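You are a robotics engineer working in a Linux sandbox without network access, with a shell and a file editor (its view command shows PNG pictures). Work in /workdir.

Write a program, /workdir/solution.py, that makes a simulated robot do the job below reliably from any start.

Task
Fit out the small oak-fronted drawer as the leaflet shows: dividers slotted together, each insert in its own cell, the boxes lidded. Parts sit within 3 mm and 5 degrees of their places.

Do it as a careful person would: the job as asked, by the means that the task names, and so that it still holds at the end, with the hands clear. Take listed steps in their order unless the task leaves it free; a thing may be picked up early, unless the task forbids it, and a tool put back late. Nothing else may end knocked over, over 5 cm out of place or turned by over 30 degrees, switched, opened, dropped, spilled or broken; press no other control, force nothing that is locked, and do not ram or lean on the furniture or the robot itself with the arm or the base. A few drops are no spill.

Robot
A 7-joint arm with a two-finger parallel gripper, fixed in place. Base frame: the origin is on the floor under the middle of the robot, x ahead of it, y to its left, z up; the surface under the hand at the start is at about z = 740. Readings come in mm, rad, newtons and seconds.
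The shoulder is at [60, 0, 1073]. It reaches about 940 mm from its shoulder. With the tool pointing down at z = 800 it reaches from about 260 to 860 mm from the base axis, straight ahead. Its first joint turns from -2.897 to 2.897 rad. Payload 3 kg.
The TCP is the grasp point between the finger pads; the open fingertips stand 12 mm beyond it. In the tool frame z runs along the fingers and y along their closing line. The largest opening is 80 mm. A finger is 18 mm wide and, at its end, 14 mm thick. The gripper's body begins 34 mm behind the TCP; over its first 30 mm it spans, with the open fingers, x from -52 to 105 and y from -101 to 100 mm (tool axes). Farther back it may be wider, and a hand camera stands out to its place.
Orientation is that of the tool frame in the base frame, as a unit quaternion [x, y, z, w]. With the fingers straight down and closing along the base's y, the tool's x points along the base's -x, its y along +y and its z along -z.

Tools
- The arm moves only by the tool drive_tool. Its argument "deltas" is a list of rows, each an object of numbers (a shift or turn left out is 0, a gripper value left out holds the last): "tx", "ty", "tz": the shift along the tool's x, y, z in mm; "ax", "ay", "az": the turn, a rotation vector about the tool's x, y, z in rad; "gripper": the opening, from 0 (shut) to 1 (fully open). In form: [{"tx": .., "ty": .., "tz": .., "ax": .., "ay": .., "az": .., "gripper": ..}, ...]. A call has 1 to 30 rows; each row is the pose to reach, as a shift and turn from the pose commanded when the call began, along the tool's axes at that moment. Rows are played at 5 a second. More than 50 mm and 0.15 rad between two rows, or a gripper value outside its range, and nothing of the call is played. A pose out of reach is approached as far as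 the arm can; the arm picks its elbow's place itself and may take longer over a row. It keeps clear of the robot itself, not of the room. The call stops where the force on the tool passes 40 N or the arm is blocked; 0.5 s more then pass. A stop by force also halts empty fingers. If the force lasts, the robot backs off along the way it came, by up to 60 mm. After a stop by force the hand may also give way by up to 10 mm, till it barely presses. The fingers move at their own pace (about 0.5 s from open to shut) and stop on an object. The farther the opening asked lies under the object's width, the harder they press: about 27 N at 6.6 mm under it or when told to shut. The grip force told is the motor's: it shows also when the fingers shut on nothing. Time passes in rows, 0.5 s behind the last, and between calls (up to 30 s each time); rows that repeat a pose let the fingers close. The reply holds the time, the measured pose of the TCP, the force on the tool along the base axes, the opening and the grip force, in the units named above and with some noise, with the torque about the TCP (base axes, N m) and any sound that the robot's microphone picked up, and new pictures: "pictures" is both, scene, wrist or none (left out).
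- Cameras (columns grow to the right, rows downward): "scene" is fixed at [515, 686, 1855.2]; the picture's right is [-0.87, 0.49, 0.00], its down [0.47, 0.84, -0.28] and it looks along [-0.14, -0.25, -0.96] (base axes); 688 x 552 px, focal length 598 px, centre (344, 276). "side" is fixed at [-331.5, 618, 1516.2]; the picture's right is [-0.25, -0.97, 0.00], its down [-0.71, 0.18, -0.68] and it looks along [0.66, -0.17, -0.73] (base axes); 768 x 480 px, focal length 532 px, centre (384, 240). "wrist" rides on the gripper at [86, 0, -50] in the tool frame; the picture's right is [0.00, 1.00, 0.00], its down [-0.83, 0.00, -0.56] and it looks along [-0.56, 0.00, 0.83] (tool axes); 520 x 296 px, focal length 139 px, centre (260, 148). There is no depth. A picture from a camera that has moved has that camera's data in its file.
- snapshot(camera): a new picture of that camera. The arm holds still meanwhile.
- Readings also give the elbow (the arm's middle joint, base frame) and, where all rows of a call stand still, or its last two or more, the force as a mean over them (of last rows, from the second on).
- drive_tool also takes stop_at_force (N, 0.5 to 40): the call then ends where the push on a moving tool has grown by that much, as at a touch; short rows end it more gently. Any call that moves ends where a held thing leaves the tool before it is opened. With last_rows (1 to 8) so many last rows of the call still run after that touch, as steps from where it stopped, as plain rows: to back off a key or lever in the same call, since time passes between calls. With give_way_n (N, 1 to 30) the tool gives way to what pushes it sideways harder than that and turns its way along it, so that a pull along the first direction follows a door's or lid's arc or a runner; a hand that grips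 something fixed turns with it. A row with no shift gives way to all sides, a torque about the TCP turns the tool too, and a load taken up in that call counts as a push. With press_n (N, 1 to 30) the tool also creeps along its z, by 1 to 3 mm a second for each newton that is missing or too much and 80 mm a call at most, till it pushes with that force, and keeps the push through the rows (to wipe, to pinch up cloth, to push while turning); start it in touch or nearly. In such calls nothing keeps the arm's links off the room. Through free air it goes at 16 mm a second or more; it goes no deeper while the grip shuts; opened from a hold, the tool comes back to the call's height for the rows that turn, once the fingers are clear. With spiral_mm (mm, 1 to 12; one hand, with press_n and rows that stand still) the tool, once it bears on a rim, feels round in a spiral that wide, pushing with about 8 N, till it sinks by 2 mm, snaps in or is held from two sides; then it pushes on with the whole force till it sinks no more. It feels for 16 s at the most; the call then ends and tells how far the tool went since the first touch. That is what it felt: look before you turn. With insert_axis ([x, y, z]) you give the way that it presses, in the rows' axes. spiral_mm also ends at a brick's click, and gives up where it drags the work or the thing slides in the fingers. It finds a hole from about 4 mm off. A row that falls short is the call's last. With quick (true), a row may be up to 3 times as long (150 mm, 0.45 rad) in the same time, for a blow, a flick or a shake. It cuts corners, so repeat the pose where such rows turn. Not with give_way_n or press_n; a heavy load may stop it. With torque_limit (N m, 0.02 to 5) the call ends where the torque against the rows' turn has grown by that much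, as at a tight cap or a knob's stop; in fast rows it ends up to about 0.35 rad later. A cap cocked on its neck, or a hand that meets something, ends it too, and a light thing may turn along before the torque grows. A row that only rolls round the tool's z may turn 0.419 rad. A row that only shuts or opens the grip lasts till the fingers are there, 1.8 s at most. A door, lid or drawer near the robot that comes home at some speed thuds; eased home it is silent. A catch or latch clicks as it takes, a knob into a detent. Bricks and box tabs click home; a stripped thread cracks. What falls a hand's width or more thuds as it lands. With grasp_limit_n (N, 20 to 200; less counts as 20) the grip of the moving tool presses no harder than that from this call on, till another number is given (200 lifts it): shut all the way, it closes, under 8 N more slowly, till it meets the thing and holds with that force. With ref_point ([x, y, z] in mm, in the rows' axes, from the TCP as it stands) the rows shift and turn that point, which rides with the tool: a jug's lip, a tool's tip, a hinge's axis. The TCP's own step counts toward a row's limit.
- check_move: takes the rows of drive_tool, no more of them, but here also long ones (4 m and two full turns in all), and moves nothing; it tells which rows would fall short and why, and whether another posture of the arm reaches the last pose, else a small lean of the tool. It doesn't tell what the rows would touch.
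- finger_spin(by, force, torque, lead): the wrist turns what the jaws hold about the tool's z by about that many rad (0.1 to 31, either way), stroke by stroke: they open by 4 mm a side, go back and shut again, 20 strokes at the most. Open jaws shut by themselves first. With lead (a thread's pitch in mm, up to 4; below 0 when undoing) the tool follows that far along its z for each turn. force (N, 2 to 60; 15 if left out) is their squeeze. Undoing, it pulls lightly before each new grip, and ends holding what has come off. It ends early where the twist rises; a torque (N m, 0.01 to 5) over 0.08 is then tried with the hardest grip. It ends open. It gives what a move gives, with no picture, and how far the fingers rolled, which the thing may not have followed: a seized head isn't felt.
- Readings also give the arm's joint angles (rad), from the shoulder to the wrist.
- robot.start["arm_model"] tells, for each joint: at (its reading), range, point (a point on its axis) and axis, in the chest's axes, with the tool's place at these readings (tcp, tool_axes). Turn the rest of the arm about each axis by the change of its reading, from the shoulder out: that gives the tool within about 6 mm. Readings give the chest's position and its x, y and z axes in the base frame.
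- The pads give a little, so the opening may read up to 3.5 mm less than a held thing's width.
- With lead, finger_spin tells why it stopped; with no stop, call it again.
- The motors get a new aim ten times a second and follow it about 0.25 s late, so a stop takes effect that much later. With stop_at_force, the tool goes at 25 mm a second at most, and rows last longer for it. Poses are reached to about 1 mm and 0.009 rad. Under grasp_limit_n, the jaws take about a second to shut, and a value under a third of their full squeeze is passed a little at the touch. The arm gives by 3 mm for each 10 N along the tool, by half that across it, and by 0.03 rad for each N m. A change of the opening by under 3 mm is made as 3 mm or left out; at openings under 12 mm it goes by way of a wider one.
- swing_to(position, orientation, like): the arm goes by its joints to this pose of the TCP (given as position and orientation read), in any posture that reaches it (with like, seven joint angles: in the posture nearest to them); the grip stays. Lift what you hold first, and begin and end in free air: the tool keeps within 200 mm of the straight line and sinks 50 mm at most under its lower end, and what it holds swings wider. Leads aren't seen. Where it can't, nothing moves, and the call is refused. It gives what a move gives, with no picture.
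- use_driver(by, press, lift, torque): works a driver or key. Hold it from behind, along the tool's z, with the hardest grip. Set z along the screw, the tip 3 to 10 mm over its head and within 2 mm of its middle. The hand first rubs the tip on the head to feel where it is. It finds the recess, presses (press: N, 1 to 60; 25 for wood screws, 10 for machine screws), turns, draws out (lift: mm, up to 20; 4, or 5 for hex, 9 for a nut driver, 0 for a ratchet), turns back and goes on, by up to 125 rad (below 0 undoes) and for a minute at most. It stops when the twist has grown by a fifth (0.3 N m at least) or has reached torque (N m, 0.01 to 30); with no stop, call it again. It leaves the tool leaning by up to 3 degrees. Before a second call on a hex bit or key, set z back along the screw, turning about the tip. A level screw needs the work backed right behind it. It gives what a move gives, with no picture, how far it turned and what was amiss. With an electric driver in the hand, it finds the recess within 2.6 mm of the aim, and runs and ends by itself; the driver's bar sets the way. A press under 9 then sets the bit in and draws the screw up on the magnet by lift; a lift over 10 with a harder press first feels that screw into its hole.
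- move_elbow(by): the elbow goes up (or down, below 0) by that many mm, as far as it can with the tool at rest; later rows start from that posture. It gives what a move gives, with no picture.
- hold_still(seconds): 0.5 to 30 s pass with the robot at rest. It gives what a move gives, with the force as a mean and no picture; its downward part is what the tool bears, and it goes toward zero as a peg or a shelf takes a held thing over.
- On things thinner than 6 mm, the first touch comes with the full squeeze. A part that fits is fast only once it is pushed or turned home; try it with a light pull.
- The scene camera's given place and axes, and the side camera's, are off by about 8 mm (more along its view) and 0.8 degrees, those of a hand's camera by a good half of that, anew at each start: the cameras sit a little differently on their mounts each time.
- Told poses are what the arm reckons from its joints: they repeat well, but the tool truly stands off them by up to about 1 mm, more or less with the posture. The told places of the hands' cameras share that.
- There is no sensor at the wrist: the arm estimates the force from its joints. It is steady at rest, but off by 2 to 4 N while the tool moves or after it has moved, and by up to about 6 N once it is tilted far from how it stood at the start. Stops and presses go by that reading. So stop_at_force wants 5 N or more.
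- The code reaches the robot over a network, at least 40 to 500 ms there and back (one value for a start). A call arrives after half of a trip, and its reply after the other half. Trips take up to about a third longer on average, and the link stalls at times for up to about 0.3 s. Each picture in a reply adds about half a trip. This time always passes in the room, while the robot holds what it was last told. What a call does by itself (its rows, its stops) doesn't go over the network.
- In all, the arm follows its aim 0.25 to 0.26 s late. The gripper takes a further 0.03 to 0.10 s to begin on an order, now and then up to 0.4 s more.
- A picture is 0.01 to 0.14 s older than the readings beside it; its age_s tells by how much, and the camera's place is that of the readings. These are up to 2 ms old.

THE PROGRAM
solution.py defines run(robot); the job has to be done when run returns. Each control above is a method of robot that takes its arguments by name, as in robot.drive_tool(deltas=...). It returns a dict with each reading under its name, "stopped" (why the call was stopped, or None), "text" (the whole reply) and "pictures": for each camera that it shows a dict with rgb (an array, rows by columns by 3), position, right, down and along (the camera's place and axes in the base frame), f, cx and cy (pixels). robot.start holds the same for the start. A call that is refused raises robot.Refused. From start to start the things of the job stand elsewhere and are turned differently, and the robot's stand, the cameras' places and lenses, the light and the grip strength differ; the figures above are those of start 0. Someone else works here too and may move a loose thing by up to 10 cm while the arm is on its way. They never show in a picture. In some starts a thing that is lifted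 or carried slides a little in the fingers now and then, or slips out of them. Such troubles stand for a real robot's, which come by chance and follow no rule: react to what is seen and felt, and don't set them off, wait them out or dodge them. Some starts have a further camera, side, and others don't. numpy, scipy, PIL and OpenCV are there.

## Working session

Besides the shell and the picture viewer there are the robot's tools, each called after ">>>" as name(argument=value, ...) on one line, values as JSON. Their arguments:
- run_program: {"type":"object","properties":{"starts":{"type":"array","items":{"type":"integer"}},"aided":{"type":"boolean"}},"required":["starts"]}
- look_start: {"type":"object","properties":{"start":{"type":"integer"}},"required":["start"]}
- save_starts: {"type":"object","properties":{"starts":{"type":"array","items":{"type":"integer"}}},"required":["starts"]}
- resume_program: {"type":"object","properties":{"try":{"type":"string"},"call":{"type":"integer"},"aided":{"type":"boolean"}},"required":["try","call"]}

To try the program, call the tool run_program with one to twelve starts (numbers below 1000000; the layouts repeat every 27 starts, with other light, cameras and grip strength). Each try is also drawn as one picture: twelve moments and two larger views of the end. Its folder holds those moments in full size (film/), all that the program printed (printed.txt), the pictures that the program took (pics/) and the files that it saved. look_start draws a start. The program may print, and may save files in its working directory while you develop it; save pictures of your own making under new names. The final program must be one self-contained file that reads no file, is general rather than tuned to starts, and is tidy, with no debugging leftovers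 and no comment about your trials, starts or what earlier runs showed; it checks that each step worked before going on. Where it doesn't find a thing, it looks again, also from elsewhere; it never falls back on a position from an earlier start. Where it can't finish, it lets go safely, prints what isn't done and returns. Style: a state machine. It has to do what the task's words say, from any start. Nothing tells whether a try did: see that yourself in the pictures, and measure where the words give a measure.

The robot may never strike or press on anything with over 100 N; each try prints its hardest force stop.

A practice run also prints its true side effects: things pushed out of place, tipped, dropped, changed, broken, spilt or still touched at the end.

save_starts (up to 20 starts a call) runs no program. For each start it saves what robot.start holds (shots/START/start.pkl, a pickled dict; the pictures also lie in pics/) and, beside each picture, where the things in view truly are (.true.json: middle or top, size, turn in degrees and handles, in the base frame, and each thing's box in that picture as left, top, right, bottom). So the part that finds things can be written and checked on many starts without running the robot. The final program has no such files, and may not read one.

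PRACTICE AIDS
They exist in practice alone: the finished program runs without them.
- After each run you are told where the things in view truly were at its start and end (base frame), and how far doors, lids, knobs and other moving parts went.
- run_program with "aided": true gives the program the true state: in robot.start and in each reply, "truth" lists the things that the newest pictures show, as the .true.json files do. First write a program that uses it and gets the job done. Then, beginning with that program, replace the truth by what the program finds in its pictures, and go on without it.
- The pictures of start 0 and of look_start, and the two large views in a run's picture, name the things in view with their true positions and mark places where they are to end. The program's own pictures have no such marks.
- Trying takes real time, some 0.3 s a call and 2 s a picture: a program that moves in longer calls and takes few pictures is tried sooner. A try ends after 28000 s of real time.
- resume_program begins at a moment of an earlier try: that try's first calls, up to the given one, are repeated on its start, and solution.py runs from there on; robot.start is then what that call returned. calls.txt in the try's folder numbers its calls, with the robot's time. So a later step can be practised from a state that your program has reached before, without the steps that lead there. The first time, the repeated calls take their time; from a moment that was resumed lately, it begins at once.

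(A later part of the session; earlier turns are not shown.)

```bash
        parts = [body for body in loose if body.kind == kind and body.fallen == fallen]
        plans = [plan_move(part, goal, [body for body in scene if body is not part], barred) for part in parts]
        if any(plans):
            return min(filter(None, plans), key=lambda plan: plan.cost + gap_to(plan.part.pose, goal) / 500)
        pairs = [(body, part) for part in parts for body in loose
                 if "divider" not in body.kind and gap_to(body.pose, part.pose) < 200]
        pairs.sort(key=lambda pair: gap_to(pair[0].pose, pair[1].pose))
        plans = itertools.chain(
            (plan_righting(part, goal, scene, barred, homes[kind]) for part in parts if fallen and "divider" in kind),
            (plan_aside(body, part, goal, scene, barred, homes.get(body.kind)) for body, part in pairs))
        plan = next(filter(None, plans), None)
        if plan:
            return plan
    return None


''')
# ---- job
f='70_job.py'
cut(f,'# Places round the seat','class Stuck','''# Places round the seat to look at a held part from, in mm toward the camera and sideways.
HOVERS = ((35, 0), (-70, 0), (-40, 0), (0, 45), (0, -45), (20, 0))
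# How a part is set off its computed place, along and across, each time that it has caught on its way in.
NUDGES = ((0, 0), (0, 0), (0, 0.7), (0, -0.7), (0.7, 0), (-0.7, 0), (0.8, 0.8), (-0.8, -0.8))
HOVER = CARRY_HEIGHT - TABLE - WALL_TOP
FITTED = spread(2, 3, 3, 3)  # of a part that may lie in any way
TRIES = 8


''')
cut(f,'        self.origin = None','    def run(self)','''        self.origin = None  # the poses of the part and the hand where it was taken
        self.homes = {}  # for each kind, the last place on the table or in the rack that a part was taken from
        self.lost = None  # a part that has to be searched for, where it was last known to be
        self.bias = np.eye(4)  # from the arm's reckoning to what the camera shows at the drawer
        self.restarts = 0
        self.barred = []  # hand poses at which a grasp has failed
        self.catches = 0  # how often the held part has caught on its way in
        self.levelled = False  # whether the held divider has been levelled since then
        self.felt = False  # whether the part was felt to reach its seat

''')
cut(f,'    def lower(self','    def settle','''    def feel(self, way, force, step=5.0, pushes=4):
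        """Goes a straight way, unless something bears the hand first. Returns how much of it is left."""
        arm, left = self.arm, np.linalg.norm(way)
        goal, along = arm.pose[:3, 3] + way, way / max(left, 1e-6)
        for _ in range(pushes):
            before, steps = left, np.linspace(0, left, 2 + int(left / step))[1:]
            arrived = arm.play([shift(*k * along) @ arm.pose for k in (*steps, left)], stop_at_force=force)
            left = (goal - arm.pose[:3, 3]) @ along
            if not arrived: dbg("lower", left, arm.force, arm.stopped[:40])  #DEV
            if arrived or not 2.5 < left < before - 1.5:
                break
        return left

    def lower(self, height, force, **options):
        return self.feel(np.array((0, 0, min(height - self.arm.pose[2, 3], -0.1))), force, **options)

''')
sub(f,'''        self.arm.move(shift(z=45) @ self.arm.pose, step=15)''','''        self.arm.move(shift(*45 * way_out(self.arm.pose)) @ self.arm.pose, step=15)''')
cut(f,'    def look_in_hand(self','    def gather','''    def look_in_hand(self, views):
        """Measures how the part sits in the fingers. Returns how far a divider has tipped there, in rad."""
        shape, tip = self.part.shape, 0.0
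        if "divider" in shape.kind:
            self.held, tip = divider_in_hand(shape, self.held, views)
        else:
            twirl = 0.03 if self.plan.grip.yaw_step < shape.period else 0.005
            self.held = pose_in_hand(shape, self.held, views, twirl)
        for view in views:
            view.riders = view.riders + [(self.held, grown(shape.boxes, 1.5))]
        return tip

    def sits(self, slot, part, views, guesses=()):
        """Whether views show a part in its seat, not above it or at another guess. Sets its pose and score."""
        seat, scene, shape = self.seat_of(slot), self.others(part), part.shape
        if slot.kind == "lid":
            shape = shape.only(shape.edges[:, 2] >= shape.level)
        home = best_fit(shape, views, scene, [seat], spread(1, 0.4, 0, 1.5))
        other = best_fit(shape, views, scene, [shift(z=z) @ seat for z in (0, 5, 14, 25)] + [*guesses], FITTED)
        points = corners(shape.boxes)
        off = max(np.abs(place(other[1], points) - place(seat, points))[:, 2].max(), gap_to(other[1], seat) / 2)
        margin = 0.03 if not self.felt else 0.08 if slot.kind == "lid" else 0.2
        seated = other[0] < home[0] + margin or off < 3.5
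        part.score, part.pose = home if seated else other
        dbg("sits", slot, len(views), seated, home[0], to_step(inverse(seat) @ home[1])[[0, 1, 2, 5]] * [1, 1, 1, 1e3], other[0], off, (to_step(inverse(seat) @ other[1]) * MRAD).round(1))  #DEV
        for view in views[:4] if guesses else views[-1:]: show("sits", view, [Edges(view, part, scene).measure(1.5)])  #DEV
        return seated

''')
sub(f,'foot, cell = (TABLE + 6, 2.5)','foot, cell = (TABLE + RACK, 2.5)')
sub(f,'cell=4, count=6, enough=0.4) if view else []','cell=4, count=6, enough=0.3) if view else []')
cut(f,'        arm.mount = np.eye(4)\n','        self.restarts, self.fixed','''        score, arm.mount, self.drawer.pose = find_mount(views, self.drawer)
        dbg("mount", len(views), to_step(arm.mount) * MRAD, [round(score, 2)], to_step(self.drawer.pose) * MRAD)  #DEV
        if score > 0.45:
            return self.survey
''')
sub(f,'        self.loose, views = [], []\n','        self.loose, views = [body for body in self.loose if body.fallen], []\n')
sub(f,'if body.score <= 0.55]:','if body.score <= 0.55 and not body.fallen]:')
cut(f,'        self.plan = plan_step(',None,'''        self.plan = plan_step(self.slot.kind, self.seat_of(self.slot), self.loose, self.scene, self.barred, self.homes)
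        if not self.plan:
            dbg("NO PLAN", self.slot)  #DEV
            return self.search if self.lost and self.slot.tries % 2 else self.survey
        self.part = self.plan.part
        dbg("plan", self.slot, self.part.pose[:3, 3], "FALLEN" * bool(self.part.fallen), "ASIDE" * (self.plan.spot is not None), [round(float(v), 1) for v in self.plan[4:7]], "lean", 180 - lean(self.part.pose @ self.plan.take), self.plan.grip[3:6], self.plan.grip.face, "margin", reach_margin(self.part.pose @ self.plan.take))  #DEV
        return self.approach

    def approach(self):
        """Goes above the part and looks at it and its neighbours again, as they may have been moved."""
        part, hand = self.part, self.part.pose @ self.plan.take
        if not self.travel(shift(*75 * way_out(hand)) @ hand, opening=80, pictures="wrist"):
            self.barred.append(hand)
            return self.choose
        view, scene, moved = self.arm.view(), self.scene, False
        for body in sorted(self.loose, key=lambda body: gap_to(body.pose, part.pose)):
            before = body.pose
            in_sight = view.sees(place(before, body.shape.edges[:, :3]), scene).mean()
            if body.fallen or body is not part and (gap_to(before, part.pose) > 220 or in_sight < 0.3):
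                continue
            score = refine(body, [view], scene, spread(3, 0, 0, 3), (6, 4, 2.5, 1.5), loose=False)
            if body is part or score < 0.5: dbg("approach", body.kind, body is part, score, in_sight, to_step(inverse(before) @ body.pose) * MRAD)  #DEV
            if score < (0.55 if body is part else 0.3):
                show("moved", view, [Edges(view, body, scene).measure(2)])  #DEV
                found = find(body.shape, [view], self.others(body), before[:3, 3], 130, foot=before[2, 3],
                             enough=max(score + 0.1, 0.4))
                dbg("refind", [(b.score, to_step(inverse(before) @ b.pose)) for b in found])  #DEV
                if found or score < 0.3:
                    body.pose = found[0].pose if found else before
                if body is part and not found and score < 0.3:
                    return self.survey
            moved |= gap_to(before, body.pose) > 6 or np.linalg.norm(to_step(inverse(before) @ body.pose)[3:]) > 0.15
        return self.choose if moved else self.grasp

    def grasp(self):
        """Lowers the open fingers round the part, makes sure that it is there, and takes it."""
        arm, part, plan = self.arm, self.part, self.plan
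        hand, fallen = part.pose @ plan.take, part.fallen
        self.barred.append(hand)
        if (not arm.move(shift(*70 * way_out(hand)) @ hand, opening=plan.opening)
                or self.feel(hand[:3, 3] - arm.pose[:3, 3], 10, step=10) > 3):
            return self.back_off
        for look in range(4):
            view = arm.view()
            sigma, reaches = (spread(0.7, 0.5, 0.3, 0.3), (3, 2)) if fallen else (spread(2, 0.7, 0, 2), (6, 4, 2.5, 1.5))
            score = refine(part, [view], self.scene, sigma, reaches, loose=False)
            error = to_step(inverse(view.hand) @ part.pose @ plan.take)
            show("grasp", view, [Edges(view, part, self.scene).measure(1.5)])  #DEV
            dbg("grasp", score, error * MRAD)  #DEV
            if score < 0.15 and not fallen or np.abs(error[:3]).max() > (12 if look < 3 else 3):
                return self.back_off
            if np.abs(error[:3]).max() < 1.5 or look == 3:
                break
            arm.move(arm.pose @ shift(*error[:3]), stop_at_force=10, pictures="wrist")
        arm.grip(0)
        dbg("gap", arm.gap, arm.force, arm.reply["grip_force"])  #DEV
        if not self.holding():
            arm.grip(max(plan.opening, arm.gap + 9))
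            return self.back_off
        self.barred.pop()
        # Closing fingers centre the part, and square it unless it is round where they meet it.
        error *= (1, 0, 1, 1, 1, 1) if plan.grip.yaw_step < 90 else (1, 0, 1, 0, 1, 0)
        self.held, self.origin, self.bias = from_step(error) @ inverse(plan.hold), (part.pose, arm.pose), np.eye(4)
        self.catches, self.levelled, self.felt = 0, False, False
        if not fallen:
            self.homes[part.kind] = part.pose
        return self.carry

    def back_off(self):
        """Rises from a grasp that has failed, to look anew."""
        self.rise()
        if not self.part.fallen:
            return self.survey
        self.lost = self.part
        return self.search

    def carry(self):
        """Lifts the part and brings it over its place."""
        arm, plan = self.arm, self.plan
        if plan.spot is None:
            target = self.hand_over_seat(HOVER)
        else:
            target = shift(z=40) @ plan.spot @ turn("z", plan.twist) @ inverse(self.held)
        arrived = arm.move(shift(z=24) @ arm.pose, step=8) and self.travel(target, step=30, pictures="wrist")
        if not self.holding():
            return self.recover
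        if not arrived:
            return self.put_back
        return self.measure if plan.spot is None else self.set_aside

    def set_aside(self):
        """Sets the part down on the free spot below it."""
        arm, spot = self.arm, self.plan.spot @ turn("z", self.plan.twist)
        if not self.plan.grip.face:
            self.look_in_hand([arm.view()])
        hand = spot @ inverse(self.held)
        arm.move(shift(z=35) @ hand)
        left = self.lower(hand[2, 3] - 1, 8)
        if not self.holding():
            return self.recover
        if left > 10:
            return self.put_back
        self.let_go()
        self.part.pose = spot
        if not self.part.fallen:
            return self.choose
        self.lost = self.part
        return self.search

    def put_back(self):
        """Returns the part to where it was taken, or a fallen one to where it stood, to try another grasp."""
        part, spots = self.part, [self.origin[0]]
        if part.fallen and self.plan.spot is None:
            spots = [self.homes[part.kind] @ turn("z", twist) for twist in part.shape.twists]
        self.barred.append(self.origin[1])
        part.pose = min(spots, key=lambda spot: strain(spot @ inverse(self.held)))
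        hand = part.pose @ inverse(self.held)
        self.travel(shift(z=40) @ hand, step=30)
        if self.holding():
            self.lower(hand[2, 3] - 1, 8)
        if not self.holding():
            return self.recover
        self.let_go()
        return self.choose

    def recover(self):
        """Rises from where the part has slipped out of the fingers."""
        self.lost = self.part
        self.lost.pose = self.arm.pose @ self.held
        dbg("SLIP", self.part.kind, self.lost.pose[:3, 3] - self.origin[0][:3, 3], place(inverse(self.drawer.pose), self.lost.pose[:3, 3]))  #DEV
        self.rise()
        return self.search

    def search(self):
        """Looks from all round at where the lost part was, and finds it however it lies."""
        part, last = self.lost, self.lost.pose
        point = np.r_[place(last, part.shape.middle)[:2], TABLE + 35]
        self.loose = [body for body in self.loose if body is not part]
        for distance, radius in ((200, 30), (300, 110)):
            views = [self.look_at(point, distance, (yaw, yaw + 20, yaw - 20), (-12, 0, 12, 30))
                     for yaw in (-75, -20, 40, 100, 165)]
            views = [view for view in views if view]
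            if not views:
                continue
            if gap_to(last, self.drawer.pose) < 200:
                self.sight(views)
            dump(self, views, part, last)  #DEV
            guesses = [self.origin[0], last, *tumbled(part.shape, views, self.scene, last, radius)]
            if part.kind != self.slot.kind:
                part.score, part.pose = best_fit(part.shape, views, self.scene, guesses, FITTED)
            elif self.sits(self.slot, part, views, guesses) and (self.felt or part.score > 0.4):
                self.lost = None
                return self.tick_off(part)
            dbg("SEARCH", len(views), part.score, place(part.pose, part.shape.middle), "lean", lean(part.pose), place(inverse(self.drawer.pose), place(part.pose, part.shape.middle)))  #DEV
            if part.score > 0.4:
                if not part.fallen:
                    part.pose = flat(*part.pose[:3, 3], heading(part.pose[:3, 0]))
                self.loose.append(part)
                self.lost, self.felt = None, False
                return self.choose
        part.pose = last
        return self.survey

    def measure(self):
        """Looks at the held part, and in the same pictures at its seat. After a catch it looks from more places."""
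        arm, hover, views = self.arm, self.hand_over_seat(HOVER), []
        divider = "divider" in self.part.kind
        level = turn("z", hand_yaw(hover) + 180)
        hands = [shift(*place(level, (*offset, 0))) @ hover for offset in HOVERS if self.catches and not divider]
        for hand in [hand for hand in hands if self.room([hand]) >= 15][:2] + [hover]:
            arrived = gap_to(arm.pose, hand) < 3 or self.travel(hand, step=30, pictures="wrist")
            if not self.holding():
                return self.recover
            views.append(arm.view())
        if not arrived:
            return self.put_back
        tip = self.look_in_hand(views)
        below = self.box_under(self.slot)
        if below:
            below.part.pose = self.seat_of(below)
        self.sight(views, [below.part] if below else [])
        doubtful = abs(tip) > 0.03 or self.part.fallen or self.catches > 1
        return self.level if divider and doubtful and not self.levelled else self.insert

    def level(self):
        """Stands a divider on the oak front or a side wall within the loosened fingers, and grips it anew."""
        arm, slot = self.arm, self.slot.pose
        if self.part.kind == "long divider":
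            rest = shift(0, OAK_MIDDLE, OAK_TOP)
        else:
            rest = flat(np.copysign(HALF_WIDTH + WALL / 2 + 1, slot[0, 3] - 1), 6, WALL_TOP, 90)
        hand = inverse(self.bias) @ self.drawer.pose @ rest @ turn("z", self.plan.twist) @ inverse(self.held)
        over = shift(z=60) @ hand
        arrived = arm.move(shift(z=max(over[2, 3] - arm.pose[2, 3], 0)) @ arm.pose, over, shift(z=35) @ hand, step=30)
        left = self.lower(hand[2, 3], 12) if arrived else np.inf
        dbg("LEVEL", left, arm.force)  #DEV
        if self.holding() and left < 16:
            arm.grip(arm.gap + 7)
            arm.move(hand, step=5, stop_at_force=12)
            arm.grip(0)
            self.held = inverse(shift(z=arm.pose[2, 3] - hand[2, 3]) @ hand) @ hand @ self.held
        self.levelled = True
        if self.holding():
            arm.move(shift(z=20) @ arm.pose, step=10)
        return self.measure if self.holding() else self.recover

    def insert(self):
        """Lowers the part to its seat by touch. If it catches on the way, it is lifted and measured again."""
        arm, kind, grip = self.arm, self.slot.kind, self.plan.grip
        top = self.hand_over_seat(7, *NUDGES[self.catches])
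        seat = self.hand_over_seat(self.slot.pose[2, 3] - WALL_TOP)
        drop = least_drop(self.bias @ seat, grip, hull_of(self.others(self.part)), grip.drop)
        drop = grip.drop if drop is None else drop
        caught = not arm.move(shift(z=15) @ top, top, step=12, stop_at_force=12)
        if not caught:
            self.settle(top)
            dbg("top", self.catches, to_step(inverse(top) @ arm.pose) * MRAD)  #DEV
        if not caught and "divider" in kind:
            # An end that hangs on a wall takes little force, but tips the divider in the fingers.
            caught = self.lower(top[2, 3] - 19, 7, step=2.5, pushes=1) > 2.5
            tip = divider_in_hand(self.part.shape, self.held, [arm.view()])[1] if self.holding() else 0.0
            if abs(tip) > 0.05:
                caught, self.held = True, self.held @ shift(x=-0.6 * np.sign(tip))
        if not caught:
            press = 0 if drop else 2
            left = self.lower(seat[2, 3] + drop - press, 6) - press
            caught = left > (1.6 + 0.15 * self.catches if kind == "lid" else 8)
            dbg("insert", left, "drop", drop, arm.force, arm.gap)  #DEV
        if not self.holding():
            return self.recover
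        if not caught:
            self.felt = True
            self.let_go()
            return self.check
        dbg("CAUGHT", kind, self.catches, top[2, 3] - arm.pose[2, 3])  #DEV
        self.catches, self.levelled = self.catches + 1, False
        arm.move(shift(z=20) @ top, step=10)
        if not self.holding():
            return self.recover
        return self.measure if self.catches < len(NUDGES) else self.put_back

    def check(self):
        """Makes sure in two pictures that the part sits in its place."""
        part, slot, views = self.part, self.slot, [self.arm.view()]
        seat = part.pose = self.seat_of(slot)
        aside = wrist_turn(self.arm.pose) + np.array((70, -70, 110, -110, 0))
        views += filter(None, [self.look_at(place(seat, (0, 0, part.shape.level)), 150, aside, (0, -12, 12))])
        self.sight(views)
        if self.sits(slot, part, views) and (part.score > 0.45 or slot.kind != "lid" and "divider" not in slot.kind):
            self.loose.remove(part)
            return self.tick_off(part)
        self.lost, part.pose = part, seat
        return self.search

    def tick_off(self, part):
        self.slot.part = part
        print(f"Placed the {self.slot}.")
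        return self.choose

    def inspect(self):
        """Looks over the finished drawer, and takes up again what is out of its place."""
        views = [self.look_at(place(self.drawer.pose, (x, 0, 60)), 200, yaws, (0, -12, 12))
                 for x, yaws in ((-50, (-40, 0)), (50, (60, 0)))]
        views = [view for view in views if view]
        if views:
            self.sight(views)
        for slot in self.slots:
            if views and "divider" not in slot.kind and slot.kind != "box" and slot.tries <= 3:
                if not self.sits(slot, slot.part, views):
                    self.slot, self.lost, slot.part = slot, slot.part, None
                    slot.tries += 1
                    return self.search
        return self.finish

    def give_up(self):
        """Sets down what is in the fingers."""
        if self.held is not None:
            self.put_back()
        return self.finish

    def finish(self):
        """Leaves the hand clear of everything."""
        self.arm.move(shift(z=max(TABLE + 230 - self.arm.pose[2, 3], 0)) @ self.arm.pose)
        return None


def run(robot):
    Job(robot).run()
''')
sub('10_geometry.py','from devlog import dbg, show, MRAD  #DEV','from devlog import dbg, show, dump, MRAD  #DEV')
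E
cat >> devlog.py <<'E'
def dump(job,views,part,last):
    if not ON[0]: return
    import pickle
    N[0]+=1; V=[dict(rgb=v.rgb,pose=v.pose,hic=v.hand_in_camera,f=v.focal,c=v.centre) for v in views]
    pickle.dump(dict(views=V,kind=part.kind,last=last,scene=[(b.kind,b.pose) for b in job.scene],origin=job.origin[0],homes=job.homes,seat=job.seat_of(job.slot),nloose=len(job.loose),truth=job.arm.reply.get('truth')),open(f'search{N[0]:03d}.pkl','wb')); dbg('  dump',N[0])
E
cat > devrun.py <<'E'
import pickle, time, traceback, devlog, core, numpy as np, os, json
CFG=json.load(open('/workdir/devcfg.json'))
class Cap(BaseException): pass
class Rec:
    def __init__(s,r):
        s.r=r; s.start=r.start; s.Refused=r.Refused; s.log=[('start',{},dict(r.start))]; s.job=None; s.drops=0; s.origin=None
        s.rng=np.random.default_rng(int(r.start['pictures']['wrist']['rgb'].sum())+CFG.get('seed',0))
    def call(s,n,k):
        out=getattr(s.r,n)(**k); s.log.append((n,k,dict(out)))
        if len(s.log)>CFG['cap']: raise Cap()
        if out.get('stopped') and 'as much as was asked' not in out['stopped'] or 'out of reach' in out.get('text','') and n!='move_elbow' or 'sound' in out.get('text',''): devlog.dbg('!! call',len(s.log)-1,out['stopped'],[l for l in out['text'].split('\n') if 'reach' in l or 'sound' in l],out['position'],out['finger_gap'])
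        return out
    def __getattr__(s,n):
        def f(**k):
            j=s.job
            # practice only (aided tries): let a part fall on the way, to exercise the recovery
            if 'truth' in s.start and CFG.get('drop') and n=='drive_tool' and j.held is not None and len(k['deltas'])>7 and 'stop_at_force' not in k and s.origin is not j.origin:
                s.origin=j.origin
                if not j.part.fallen and j.slot.tries==1 and s.rng.random()<CFG['drop'].get(j.part.kind,0):
                    rows=k['deltas']; c=int(s.rng.integers(1,len(rows))); g=min((j.arm.gap+9)/80,1)
                    rows=[dict(r) for r in rows[:c+2]]
                    for r in rows[c:]: r['gripper']=g
                    s.call(n,dict(deltas=rows)); out=dict(s.call(n,dict(deltas=[{'gripper':0.}]*3))); out['stopped']='dev drop'; devlog.dbg('DEVDROP',j.part.kind,c,len(k['deltas']))
                    return out
            return s.call(n,k)
        return f
def run(robot,cls=None):
    devlog.ON[0]=True; r=Rec(robot); t=time.process_time(); core.REC=r
    core.print=lambda *a: (devlog.dbg('PRINT',*a), None if a[0].startswith('Placed') else print(*[str(x)[:70] for x in a]))
    try: r.job=job=(cls or core.Job)(r); job.run()
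    except Cap: print('CAP')
    except Exception: print(traceback.format_exc()[-700:])
    finally:
        pickle.dump(r.log,open('log.pkl','wb')); print('cpu',round(time.process_time()-t),'calls',len(r.log))
E
echo '{"cap":620,"drop":{"long divider":0.4,"short divider":0.4,"box":0.3,"lid":0.3,"stand":0.5,"block":0.4,"cup":0.5}}' > devcfg.json
./build.sh && cat > t41.py <<'E'
from dev import *
import geo,time
L=pickle.load(open('runs/018_start127/log.pkl','rb'))
V=[wview(L[i][2]) for i in range(2,7)]
t=time.time(); s,m,p=find_mount(V,Body(DRAWER,flat(351.26,499.12,740,-44.7))); print(s,to_step(m)*MRAD,to_step(p)*MRAD,time.time()-t)
for s in (0,2,5,7,10,25):
    B=true_bodies(geo.truth(s)); D=true_drawer(B); S=leaflet_steps()
    for slot in (S[0],S[2]):
        part=[b for b in B if b.kind==slot.kind][0]; home=part.pose
        part.pose=D.pose@shift(-230,-170,3)@turn('x',90)
        t=time.time(); p=plan_step(slot.kind,D.pose@slot.pose,B,[D]+B,[],{slot.kind:home})
        if p.part is not part: print(s,'none'); part.pose=home; continue
        print(s,slot.kind[:5],p.grip[3:6],p.grip.face,place(inverse(D.pose),p.spot[:3,3]),round(time.time()-t,1),end=' -> ')
        part.pose=p.spot@turn('z',p.twist); p=plan_step(slot.kind,D.pose@slot.pose,B,[D]+B,[],{slot.kind:home})
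        h=part.pose@p.take; print(p.part is part,p.grip[3:6],'aside'*(p.spot is not None),'open %.0f lean %.0f tilt %.0f turn %.0f margin %.0f'%(p.opening,180-lean(h),180-lean(p.hold),wrist_turn(h),reach_margin(h)))
        part.pose=home
E
python3 t41.py
```

```text
0.7109758754503704 [-0.58  2.57 22.94  4.39  1.39  8.07] [ 360.53  501.84  740.      0.      0.   -786.75] 1.7244198322296143
0 long  (45, 0.0, 0.0) -90 [ -90. -101.   98.] 8.8 -> True (14, 0.0, -26)  open 60 lean 64 tilt 0 turn 81 margin 44
0 short (45, 0.0, 0.0) -90 [ -90. -101.   98.] 6.9 -> True (14, 0.0, -26)  open 60 lean 64 tilt 10 turn 82 margin 42
2 long  (45, 0.0, 0.0) -90 [ -90. -101.   98.] 9.9 -> True (-75, 0.0, -26) aside open 60 lean 66 tilt 20 turn 85 margin 37
2 short (45, 0.0, 0.0) -90 [ -90. -101.   98.] 9.2 -> True (14, 0.0, -26)  open 60 lean 70 tilt 38 turn 93 margin 21
5 long  (45, 0.0, 0.0) -90 [ -90. -101.   98.] 8.3 -> True (14, 0.0, -26)  open 60 lean 64 tilt 0 turn 79 margin 44
5 short (45, 0.0, 0.0) -90 [ -50. -101.   98.] 5.1 -> True (14, 0.0, -26)  open 60 lean 64 tilt 10 turn 82 margin 42
7 long  (45, 0.0, 0.0) -90 [ -90. -101.   98.] 10.3 -> True (14, 0.0, -26)  open 60 lean 64 tilt 0 turn 83 margin 44
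7 short (45, 0.0, 0.0) -90 [ -90. -101.   98.] 5.6 -> True (14, 0.0, -26)  open 60 lean 64 tilt 10 turn 84 margin 42
10 long  (45, 0.0, 0.0) -90 [  50. -101.   98.] 9.9 -> True (14, 0.0, -26)  open 60 lean 66 tilt 20 turn 94 margin 37
10 short (45, 0.0, 0.0) -90 [  90. -101.   98.] 8.5 -> True (14, 0.0, 26)  open 60 lean 66 tilt 20 turn -86 margin 19
25 long  (45, 0.0, 0.0) -90 [ -90. -101.   98.] 10.1 -> True (14, 0.0, -26)  open 60 lean 64 tilt 0 turn 83 margin 44
25 short (45, 0.0, 0.0) -90 [ -90. -101.   98.] 5.8 -> True (14, 0.0, -26)  open 60 lean 64 tilt 10 turn 84 margin 42
```

```bash
cd /workdir && wc -l src/*.py && cat build.sh && cat devcfg.json && cat solution.py && cat src/10_geometry.py src/20_shapes.py
```

```text
   91 src/10_geometry.py
  237 src/20_shapes.py
  176 src/30_vision.py
  306 src/40_find.py
  112 src/50_arm.py
  232 src/60_plan.py
  609 src/70_job.py
 1763 total
#!/bin/sh
cd /workdir; cat src/[0-9]*.py > core.py; python3 -c "import core"
{"cap":620,"drop":{"long divider":0.4,"short divider":0.4,"box":0.3,"lid":0.3,"stand":0.5,"block":0.4,"cup":0.5}}
import sys; sys.path.insert(0,'/workdir')
from devrun import run
import copy
import itertools
from typing import NamedTuple

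import cv2
import numpy as np
from numpy.linalg import inv as inverse
from scipy.spatial.transform import Rotation

TABLE = 740.0
from devlog import dbg, show, dump, MRAD  #DEV


# ----------------------------------------------------------------- geometry

def frame(position=(0, 0, 0), rotation=None):
    pose = np.eye(4)
    pose[:3, 3] = position
    if rotation is not None:
        pose[:3, :3] = rotation
    return pose


def shift(x=0.0, y=0.0, z=0.0):
    return frame((x, y, z))


def turn(axis, degrees):
    return frame(rotation=Rotation.from_euler(axis, degrees, degrees=True).as_matrix())


def flat(x, y, z, yaw):
    return shift(x, y, z) @ turn("z", yaw)


def place(pose, points):
    return np.asarray(points, float) @ pose[:3, :3].T + pose[:3, 3]


def from_step(step):
    """Pose of a shift (mm) and a rotation vector (rad)."""
    return frame(step[:3], Rotation.from_rotvec(step[3:]).as_matrix())


def to_step(pose):
    return np.r_[pose[:3, 3], Rotation.from_matrix(pose[:3, :3]).as_rotvec()]


def heading(vector):
    return float(np.degrees(np.arctan2(vector[1], vector[0])))


def lean(pose):
    """Angle between a pose's z axis and the vertical, in degrees."""
    return float(np.degrees(np.arccos(np.clip(pose[2, 2], -1, 1))))


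def gap_to(a, b):
    return float(np.linalg.norm(a[:3, 3] - b[:3, 3]))


def best(results):
    """Of tuples that begin with a score, the one with the highest."""
    return max(results, key=lambda result: result[0])


def corners(boxes):
    """The corners of boxes (rows x0, x1, y0, y1, z0, z1)."""
    return np.array([point for box in boxes for point in itertools.product(*box.reshape(3, 2))])


def grown(boxes, margin):
    return boxes + np.multiply.outer(margin, (-1, 1) * 3)


def box_distance(points, boxes):
    """Signed distance of each point to the nearest box."""
    out = np.maximum(boxes[:, 0::2] - points[:, None], points[:, None] - boxes[:, 1::2])
    return (np.linalg.norm(np.maximum(out, 0), axis=2) + np.minimum(out.max(2), 0)).min(1)


def hidden(eye, points, boxes):
    """Which points are hidden from the eye by any of the boxes."""
    ray = eye - points
    ray = np.where(np.abs(ray) < 1e-9, 1e-9, ray)[:, None]
    a = (boxes[:, 0::2] + 0.15 - points[:, None]) / ray
    b = (boxes[:, 1::2] - 0.15 - points[:, None]) / ray
    enter, leave = np.minimum(a, b).max(2), np.maximum(a, b).min(2)
    return ((leave > np.maximum(enter, 0)) & (enter < 1)).any(1)


# ------------------------------------------------------------------- shapes

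WALL_TOP, FLOOR, PITCH = 66.0, 8.0, 66.0
HALF_WIDTH, HALF_DEPTH, WALL, GROOVE = 129.0, 96.0, 11.7, 3.65
OAK_TOP, OAK_MIDDLE = 95.0, -117.0
DIVIDER_HEIGHT, RACK = 40.0, 6.0


class Shape:
    """A rigid thing, its origin in the middle of its foot: edges and colours to see, boxes to avoid.

    Its outline is searched for at the given level, and repeats after a turn by `period` degrees.
    """

    def __init__(self, kind, level, period, spacing=3.0):
        self.kind, self.level, self.period, self.spacing = kind, level, period, spacing
        self.spots = {}  # colour: points
        self.edges = np.zeros((0, 10))  # point, tangent, direction of the brighter side, length
        self.boxes = np.zeros((0, 6))
        self.hull = np.zeros((0, 3))  # points on the surface

    def line(self, a, b, bright=(0, 0, 0), least=2):
        a, b = np.array(a, float), np.array(b, float)
        length = np.linalg.norm(b - a)
        tangent, trim = (b - a) / length, min(2.0, length / 5)
        points = np.linspace(a + trim * tangent, b - trim * tangent, max(least, int(length / self.spacing)))
        rest = np.tile(np.r_[tangent, bright, length / len(points)], (len(points), 1))
        self.edges = np.vstack([self.edges, np.c_[points, rest]])

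    def circle(self, centre, radius, bright=0, spacing=None):
        spacing = spacing or self.spacing
        angle = np.linspace(0, 2 * np.pi, int(2 * np.pi * radius / spacing), endpoint=False)
        out = np.c_[np.cos(angle), np.sin(angle), 0 * angle]
        along = np.c_[-out[:, 1], out[:, 0], out[:, 2]]
        self.edges = np.vstack([self.edges, np.c_[centre + radius * out, along, bright * out, 0 * angle + spacing]])

    def square(self, half, z, bright=0):
        for s in (-1, 1):
            self.line((-half, s * half, z), (half, s * half, z), (0, s * bright, 0))
            self.line((s * half, -half, z), (s * half, half, z), (s * bright, 0, 0))

    def cuboid(self, half, low, high):
        self.square(half, low)
        self.square(half, high)
        for x, y in itertools.product((-half, half), repeat=2):
            self.line((x, y, low), (x, y, high))
        self.solid((-half, half), (-half, half), (low, high))

    def paint(self, colour, xs, ys, zs):
        points = np.array(list(itertools.product(xs, ys, zs)), float)
        self.spots[colour] = np.vstack([self.spots.get(colour, points[:0]), points])

    def solid(self, xs, ys, zs):
        box = np.r_[sorted(xs), sorted(ys), sorted(zs)]
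        self.boxes = np.vstack([self.boxes, box])
        ticks = [np.linspace(a, b, 2 + int((b - a) / 10)) for a, b in box.reshape(3, 2)]
        grid = np.stack(np.meshgrid(*ticks), -1).reshape(-1, 3)
        self.hull = np.vstack([self.hull, grid[box_distance(grid, box[None]) > -0.01]])

    def only(self, edges):
        """The shape with a choice of its edges."""
        shape = copy.copy(self)
        shape.edges = self.edges[edges]
        return shape

    @property
    def middle(self):
        return (self.hull.min(0) + self.hull.max(0)) / 2

    @property
    def twists(self):
        """The turns that leave it looking the same."""
        return np.arange(0, 360, self.period or 30)


def drawer_shape():
    """x runs to the right and y to the back, as seen from the oak front."""
    shape = Shape("drawer", WALL_TOP, 360, spacing=6.0)
    a, b, top = HALF_WIDTH, HALF_DEPTH, WALL_TOP
    for axes, reach, span, grooves in (([0, 1, 2], b, a, (-PITCH, 0, PITCH)),
                                       ([1, 0, 2], a, b, (-PITCH / 2, PITCH / 2))):
        def at(*point, axes=axes):
            return [point[k] for k in axes]

        cuts = np.r_[-span, np.add.outer(grooves, (-GROOVE, GROOVE)).ravel(), span].reshape(-1, 2)
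        for s in (-1, 1):
            face = s * reach
            for start, end in cuts:
                shape.line(at(start, face, top), at(end, face, top), at(0, s, 0))
                shape.line(at(start, face, FLOOR), at(end, face, FLOOR))
                shape.solid(*at((start, end), (face, face + 4 * s), (0, top)))
            for groove in grooves:
                shape.line(at(groove - GROOVE, face + 4 * s, top), at(groove + GROOVE, face + 4 * s, top), at(0, s, 0))
                for k in (-1, 1):
                    lip = at(groove + GROOVE * k, face, top)
                    shape.line(at(groove + GROOVE * k, face, FLOOR + 5), lip, at(k, 0, 0))
                    shape.line(at(groove + GROOVE * k, face + 4 * s, top), lip, at(k, 0, 0))
            outer = face + WALL * s
            shape.line(at(-span - WALL, outer, top), at(span + WALL, outer, top))
            shape.solid(*at((-span - WALL, span + WALL), (face + 4 * s, outer), (0, top)))
    back, front, half, high = OAK_MIDDLE + 9, OAK_MIDDLE - 9, 157.0, OAK_TOP
    for y in (back, front):
        shape.line((-half, y, high), (half, y, high))
    for x in (-half, half):
        shape.line((x, back, high), (x, front, high))
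        for y in (back, front):
            shape.line((x, y, 10), (x, y, high))
    shape.solid((-half, half), (front, back), (0, high))
    return shape


def divider_shape(kind, length, notches, notched_above):
    """A thin board along x, with chamfered corners and notches through half its height."""
    shape = Shape(kind, DIVIDER_HEIGHT, 180, spacing=4.0)
    half, top, chamfer = length / 2, DIVIDER_HEIGHT, 3.0
    tip = half - 1  # where its eased ends are seen
    notched, plain, root = (top, 0, 19.5) if notched_above else (0, top, 20.5)
    cuts = np.add.outer(notches, (-GROOVE, GROOVE)).ravel()
    outline = [(chamfer - tip, notched)]
    for start, end in cuts.reshape(-1, 2):
        outline += [(start, notched), (start, root), (end, root), (end, notched)]
    rise = np.sign(plain - notched) * chamfer
    end = [(tip - chamfer, notched), (tip, notched + rise), (tip, plain - rise), (tip - chamfer, plain)]
    outline += end + [(-x, z) for x, z in end[::-1]]
    for (x0, z0), (x1, z1) in zip(outline, outline[1:]):
        shape.line((x0, -3, z0), (x0, 3, z0), least=8)
        for y in (-3, 3):
            shape.line((x0, y, z0), (x1, y, z1))
    for start, end in np.r_[chamfer - half, cuts, half - chamfer].reshape(-1, 2):
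        shape.solid((start, end), (-3, 3), (notched, root))
    shape.solid((chamfer - half, half - chamfer), (-3, 3), (plain, root))
    for s in (-1, 1):
        shape.solid((s * (half - 2 * chamfer), s * half), (-3, 3), (chamfer, top - chamfer))
    shape.paint("pine", np.linspace(8 - half, half - 8, 8), [0], [top])
    shape.paint("pine", np.linspace(8 - half, half - 8, 8), (-3, 3), [top / 2])
    return shape


def box_shape():
    shape = Shape("box", 56.0, 90)
    shape.cuboid(29, 0, 56)
    shape.square(25.5, 56, bright=1)
    shape.hull = shape.hull[np.abs(shape.hull[:, :2]).max(1) > 25]
    shape.paint("hollow", (-18, 0, 18), (-18, 0, 18), [56])
    shape.paint("walnut", (-29, 29), (-18, 0, 18), (15, 45))
    shape.paint("walnut", (-18, 0, 18), (-29, 29), (15, 45))
    return shape


def lid_shape():
    shape = Shape("lid", 11.6, 90)
    shape.cuboid(29, 6, 11.6)
    shape.solid((-24.5, 24.5), (-24.5, 24.5), (0, 6))
    shape.solid((-7, 7), (-7, 7), (12, 27.5))
    shape.circle((0, 0, 27.5), 7.5, spacing=1.5)
    shape.paint("walnut", (-22, -12, 12, 22), (-22, -12, 12, 22), [11.6])
    shape.paint("brass", (-3, 3), (-3, 3), [28])
    return shape


def block_shape():
    shape = Shape("block", 30.0, 90)
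    shape.cuboid(29, 0, 30)
    for x, y in itertools.product((-16, 16), repeat=2):
        shape.circle((x, y, 30), 10.5, bright=1)
    shape.solid((-7, 7), (-7, 7), (30, 68))
    shape.paint("cherry", (-24, -12, 12, 24), (-24, -12, 12, 24), [30])
    return shape


def stand_shape():
    shape = Shape("stand", 13.5, 90)
    shape.cuboid(29, 0, 13.5)
    shape.solid((-9, 9), (-9, 9), (13.5, 72))
    shape.paint("black", (-23, -13, 13, 23), (-23, -13, 13, 23), [13.5])
    shape.paint("brass", (-3, 3), (-3, 3), [72])
    return shape


def cup_shape():
    shape = Shape("cup", 86.0, 0, spacing=2.0)
    shape.circle((0, 0, 86), 27.8, bright=1)
    for angle in np.radians((15, 35, 55, 75)):
        x, y = 29 * np.cos(angle), 29 * np.sin(angle)
        shape.solid((-x, x), (-y, y), (0, 86))
    shape.paint("steel", (-15, 0, 15), (-15, 0, 15), [86])
    return shape


def leaflet_shape():
    """A board that leans back from its lower edge, on a plate."""
    shape = Shape("leaflet", 4.0, 360, spacing=6.0)
    half, length, board = 209.0, 300.0, shift(z=4) @ turn("x", -30)
    rim = place(board, [(-half, 0, length), (-half, 0, 0), (half, 0, 0), (half, 0, length)])
    for a, b, inward in zip(rim, rim[1:], ((1, 0, 0), (0, 0.5, 0.87), (-1, 0, 0))):
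        shape.line(a, b, inward)
    for x, z in itertools.product(np.linspace(8 - half, half - 8, 9), (8, 100, 200)):
        shape.paint("paper", *place(board, (x, 0, z))[:, None])
    for low in np.arange(0, length, 30):
        (_, _, z0), (_, y, z1) = place(board, [(0, 0, low), (0, 0, low + 30)])
        shape.solid((-half, half), (y, rim[0, 1] + 4), (z0, z1))
    grid = itertools.product(np.linspace(-half, half, 36), [0], np.linspace(0, length, 31))
    shape.hull = place(board, list(grid))
    return shape


def hand_boxes(gap):
    """The gripper, its camera and the wrist in the tool frame, for an opening."""
    half = gap / 2
    fingers = [[-w, w, *sorted((s * (half + near), s * (half + far))), low, high]
               for s in (-1, 1)
               for w, near, far, low, high in ((9, 0, 14, -8, 12), (10, 2, 21, -22, -8), (11, 4, 27, -34, -22))]
    return np.array(fingers + [[-19, 19, -102, 102, -50, -34], [-27, 27, -104, 104, -110, -50],
                               [-53, -19, -18, 18, -90, -46], [76, 114, -22, 22, -88, -49],
                               [19, 114, -22, 22, -112, -70], [-55, 55, -95, 55, -290, -110]], float)


DRAWER, LEAFLET = drawer_shape(), leaflet_shape()
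SHAPES = {shape.kind: shape for shape in (
    divider_shape("long divider", 265.0, (-PITCH, 0, PITCH), True),
    divider_shape("short divider", 199.0, (-PITCH / 2, PITCH / 2), False),
    box_shape(), lid_shape(), block_shape(), stand_shape(), cup_shape())}


class Body:
    """A shape and where it is believed to be."""

    def __init__(self, shape, pose):
        self.shape, self.pose = shape, pose
        self.kind, self.score = shape.kind, 0.0

    @property
    def fallen(self):
        """Whether it does not stand upright on the table or in the dividers' rack."""
        return lean(self.pose) > 2.5 or self.pose[2, 3] > TABLE + RACK + 2
```

```bash
cd /workdir && cat src/30_vision.py
```

```text
# ------------------------------------------------------------------- vision

def spread(across, up, tip, yaw):
    """Standard deviations of a pose: shifts in mm, turns in degrees."""
    return np.r_[across, across, up, np.radians([tip, tip, yaw])]


ON_TABLE = spread(20, 0, 0, 20)
MOUNT_SLACK = spread(4, 7, 0.6, 0.6)  # of a camera as told
CAMERA_SLACK = spread(0.7, 0.7, 0.15, 0.15)  # of the wrist camera once its mount is known


class View:
    """One picture, with the pose of its camera and, for the wrist camera, of the hand."""

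    def __init__(self, picture, mount=None):
        self.rgb = picture["rgb"]
        self.image = cv2.GaussianBlur((self.rgb.astype(np.float32) / 255) ** 2.2, (0, 0), 0.6)
        self.logs = np.log(cv2.GaussianBlur(self.rgb.astype(np.float32), (0, 0), 0.5) + 8)
        self.table_colour = None
        axes = Rotation.from_matrix(np.c_[picture["right"], picture["down"], picture["along"]])
        self.told = frame(picture["position"], axes.as_matrix())
        self.pose, self.slack = (self.told, MOUNT_SLACK) if mount is None else (self.told @ mount, CAMERA_SLACK)
        self.focal = picture["f"]
        self.centre = np.array([picture["cx"], picture["cy"]]) - 0.5
        self.hand_in_camera = np.eye(4)
        self.riders = []  # what moves with the hand and blocks the view: poses in the tool frame, and boxes

    @property
    def hand(self):
        return self.pose @ self.hand_in_camera

    def from_hand(self):
        """The same view in the tool frame."""
        view = copy.copy(self)
        view.pose = inverse(self.hand_in_camera)
        return view

    def project(self, points):
        """Pixels and depths of points of the base frame."""
        local = place(inverse(self.pose), points)
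        depth = np.maximum(local[..., 2], 1e-3)
        return self.centre + self.focal * local[..., :2] / depth[..., None], depth

    def sees(self, points, bodies=()):
        pixels, depth = self.project(points)
        size = np.array(self.rgb.shape[1::-1])
        seen = (depth > 25) & (pixels > 4).all(1) & (pixels < size - 5).all(1)
        screens = [(body.pose, body.shape.boxes) for body in bodies]
        screens += [(self.hand @ pose, boxes) for pose, boxes in self.riders]
        for pose, boxes in screens:
            back = inverse(pose)
            seen[seen] = ~hidden(place(back, self.pose[:3, 3]), place(back, points[seen]), boxes)
        return seen

    def sample(self, pixels, image=None):
        pixels = np.clip(pixels, -9, 9999).astype(np.float32)
        return cv2.remap(self.image if image is None else image, pixels[..., 0], pixels[..., 1],
                         cv2.INTER_LINEAR if image is not None else cv2.INTER_CUBIC,
                         borderMode=cv2.BORDER_REPLICATE)


def strength(contrast):
    """How far a step in colour counts as an edge, from 0 to 1."""
    return np.clip((contrast - 0.015) / 0.07, 0, 1) ** 2


class Edges:
    """The edges of a body that a view should show, and where the picture has them."""

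    def __init__(self, view, body, scene):
        self.view, self.body = view, body
        edges = body.shape.edges
        edges = edges[view.sees(place(body.pose, edges[:, :3]), [body] + [b for b in scene if b is not body])]
        pixels, along = self.pixels(edges[:, :3]), self.pixels(edges[:, :3] + edges[:, 3:6])
        length = np.linalg.norm(along - pixels, axis=1)
        keep = length > 0.12
        edges, pixels, along = edges[keep], pixels[keep], ((along - pixels) / (length[:, None] + 1e-9))[keep]
        self.points, self.along = edges[:, :3], along
        self.normal = np.c_[-along[:, 1], along[:, 0]]
        self.polarity = np.sign(((self.pixels(edges[:, :3] + edges[:, 6:9]) - pixels) * self.normal).sum(1))
        self.density = np.minimum(length[keep] * edges[:, 9] / 3, 1)
        self.found, self.contrast = pixels, np.zeros(len(pixels))

    def pixels(self, points):
        return self.view.project(place(self.body.pose, points))[0]

    def profiles(self, reach):
        """Offsets across the edges, and at each the size of the step in colour, its peaks, and their contrast."""
        offsets = np.arange(-reach - 1, reach + 1.01, 0.25)
        across = self.pixels(self.points)[:, None] + offsets[:, None] * self.normal[:, None]
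        colour = sum(self.view.sample(across + k * self.along[:, None]) for k in (-1, 0, 1)) / 3
        slope = colour[:, 4:] - colour[:, :-4]
        size = np.sqrt((slope ** 2).mean(2)) * (slope.sum(2) * self.polarity[:, None] >= 0)
        peak = size[:, 1:-1] * ((size[:, 1:-1] >= size[:, 2:]) & (size[:, 1:-1] >= size[:, :-2]))
        return offsets[3:-3], size, peak, peak / (colour[:, 3:-3].mean(2) + 0.03) / 2.5

    def measure(self, reach):
        """Finds the nearest strong step in colour across each edge, within reach pixels."""
        if not len(self.points):
            return self
        offsets, size, peak, contrast = self.profiles(reach)
        rows, best = np.arange(len(peak)), (peak * np.exp(-0.5 * (offsets / (0.6 * reach)) ** 2)).argmax(1)
        before, here, after = (size[rows, best + k] for k in range(3))
        bend = np.minimum(before - 2 * here + after, -1e-6)
        offset = offsets[best] + 0.25 * np.clip(0.5 * (before - after) / bend, -1, 1)
        self.found, self.contrast = self.pixels(self.points) + offset[:, None] * self.normal, contrast[rows, best]
        return self

    def votes(self, pose, steps, reach=24):
        """For each step of the body along the axes of pose, how many of its edges would then lie on one."""
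        if not len(self.points):
            return np.zeros(len(steps))
        offsets, _, _, contrast = self.profiles(reach)
        nearness = 1 / (1 + (np.subtract.outer(offsets, offsets) / 0.9) ** 2) ** 2
        worth = (strength(contrast)[:, :, None] * nearness).max(1)
        index = np.clip((self.slopes(pose) @ steps.T - offsets[0]) * 4 + 0.5, 0, len(offsets) - 1).astype(int)
        return np.take_along_axis(worth, index, 1).sum(0)

    def misses(self):
        return ((self.found - self.pixels(self.points)) * self.normal).sum(1)

    def weights(self, scale):
        return self.density * strength(self.contrast) / (1 + (self.misses() / scale) ** 2) ** 2

    def slopes(self, pose):
        """How far the edges move in the picture for a small step of the body along the axes of pose."""
        world = place(self.body.pose, self.points)
        local = place(inverse(self.view.pose), world)
        pull = np.c_[self.normal, -(self.normal * local[:, :2]).sum(1) / local[:, 2]]
        pull = self.view.focal / local[:, 2:] * pull @ self.view.pose[:3, :3].T @ pose[:3, :3]
        return np.c_[pull, np.cross(place(inverse(pose), world), pull)]


class Freedom:
    """Lets bodies or cameras step in a fit, along their own axes or a pivot's, with a prior spread."""

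    def __init__(self, things, sigma, pivot=None):
        self.things, self.sigma = things, np.asarray(sigma, float)
        self.pivot = np.eye(4) if pivot is None else pivot
        self.step = np.zeros(6)

    def slopes(self, edges):
        if edges.body in self.things:
            return edges.slopes(edges.body.pose @ self.pivot) * self.sigma
        if edges.view in self.things:
            return -edges.slopes(edges.view.pose @ self.pivot) * self.sigma
        return np.zeros((len(edges.points), 6))

    def advance(self, step):
        self.step += step
        for thing in self.things:
            thing.pose = thing.pose @ self.pivot @ from_step(step * self.sigma) @ inverse(self.pivot)


def fit(views, bodies, freedoms, scene=(), reaches=(4, 2.5, 1.5, 1.5)):
    """Moves what is free until the bodies' edges lie on those in the pictures. Returns the edges."""
    scene = list(dict.fromkeys([*bodies, *scene]))
    for reach in reaches:
        seen = [Edges(view, body, scene).measure(reach) for view in views for body in bodies]
        for scale in (0.8 * reach, 0.55 * reach, 0.4 * reach):
            slopes = np.vstack([np.hstack([free.slopes(edges) for free in freedoms]) for edges in seen])
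            weights = np.concatenate([edges.weights(scale) for edges in seen]) / 0.6 ** 2
            misses = np.concatenate([edges.misses() for edges in seen])
            steps = np.linalg.solve(slopes.T @ (slopes * weights[:, None]) + np.eye(slopes.shape[1]),
                                    slopes.T @ (weights * misses) - np.concatenate([f.step for f in freedoms]))
            for free, step in zip(freedoms, steps.reshape(-1, 6)):
                free.advance(step)
    return seen


def support(seen):
    """The share of the expected edges that the pictures bear out."""
    return sum(edges.weights(1.2).sum() for edges in seen) / (sum(edges.density.sum() for edges in seen) + 5)
```

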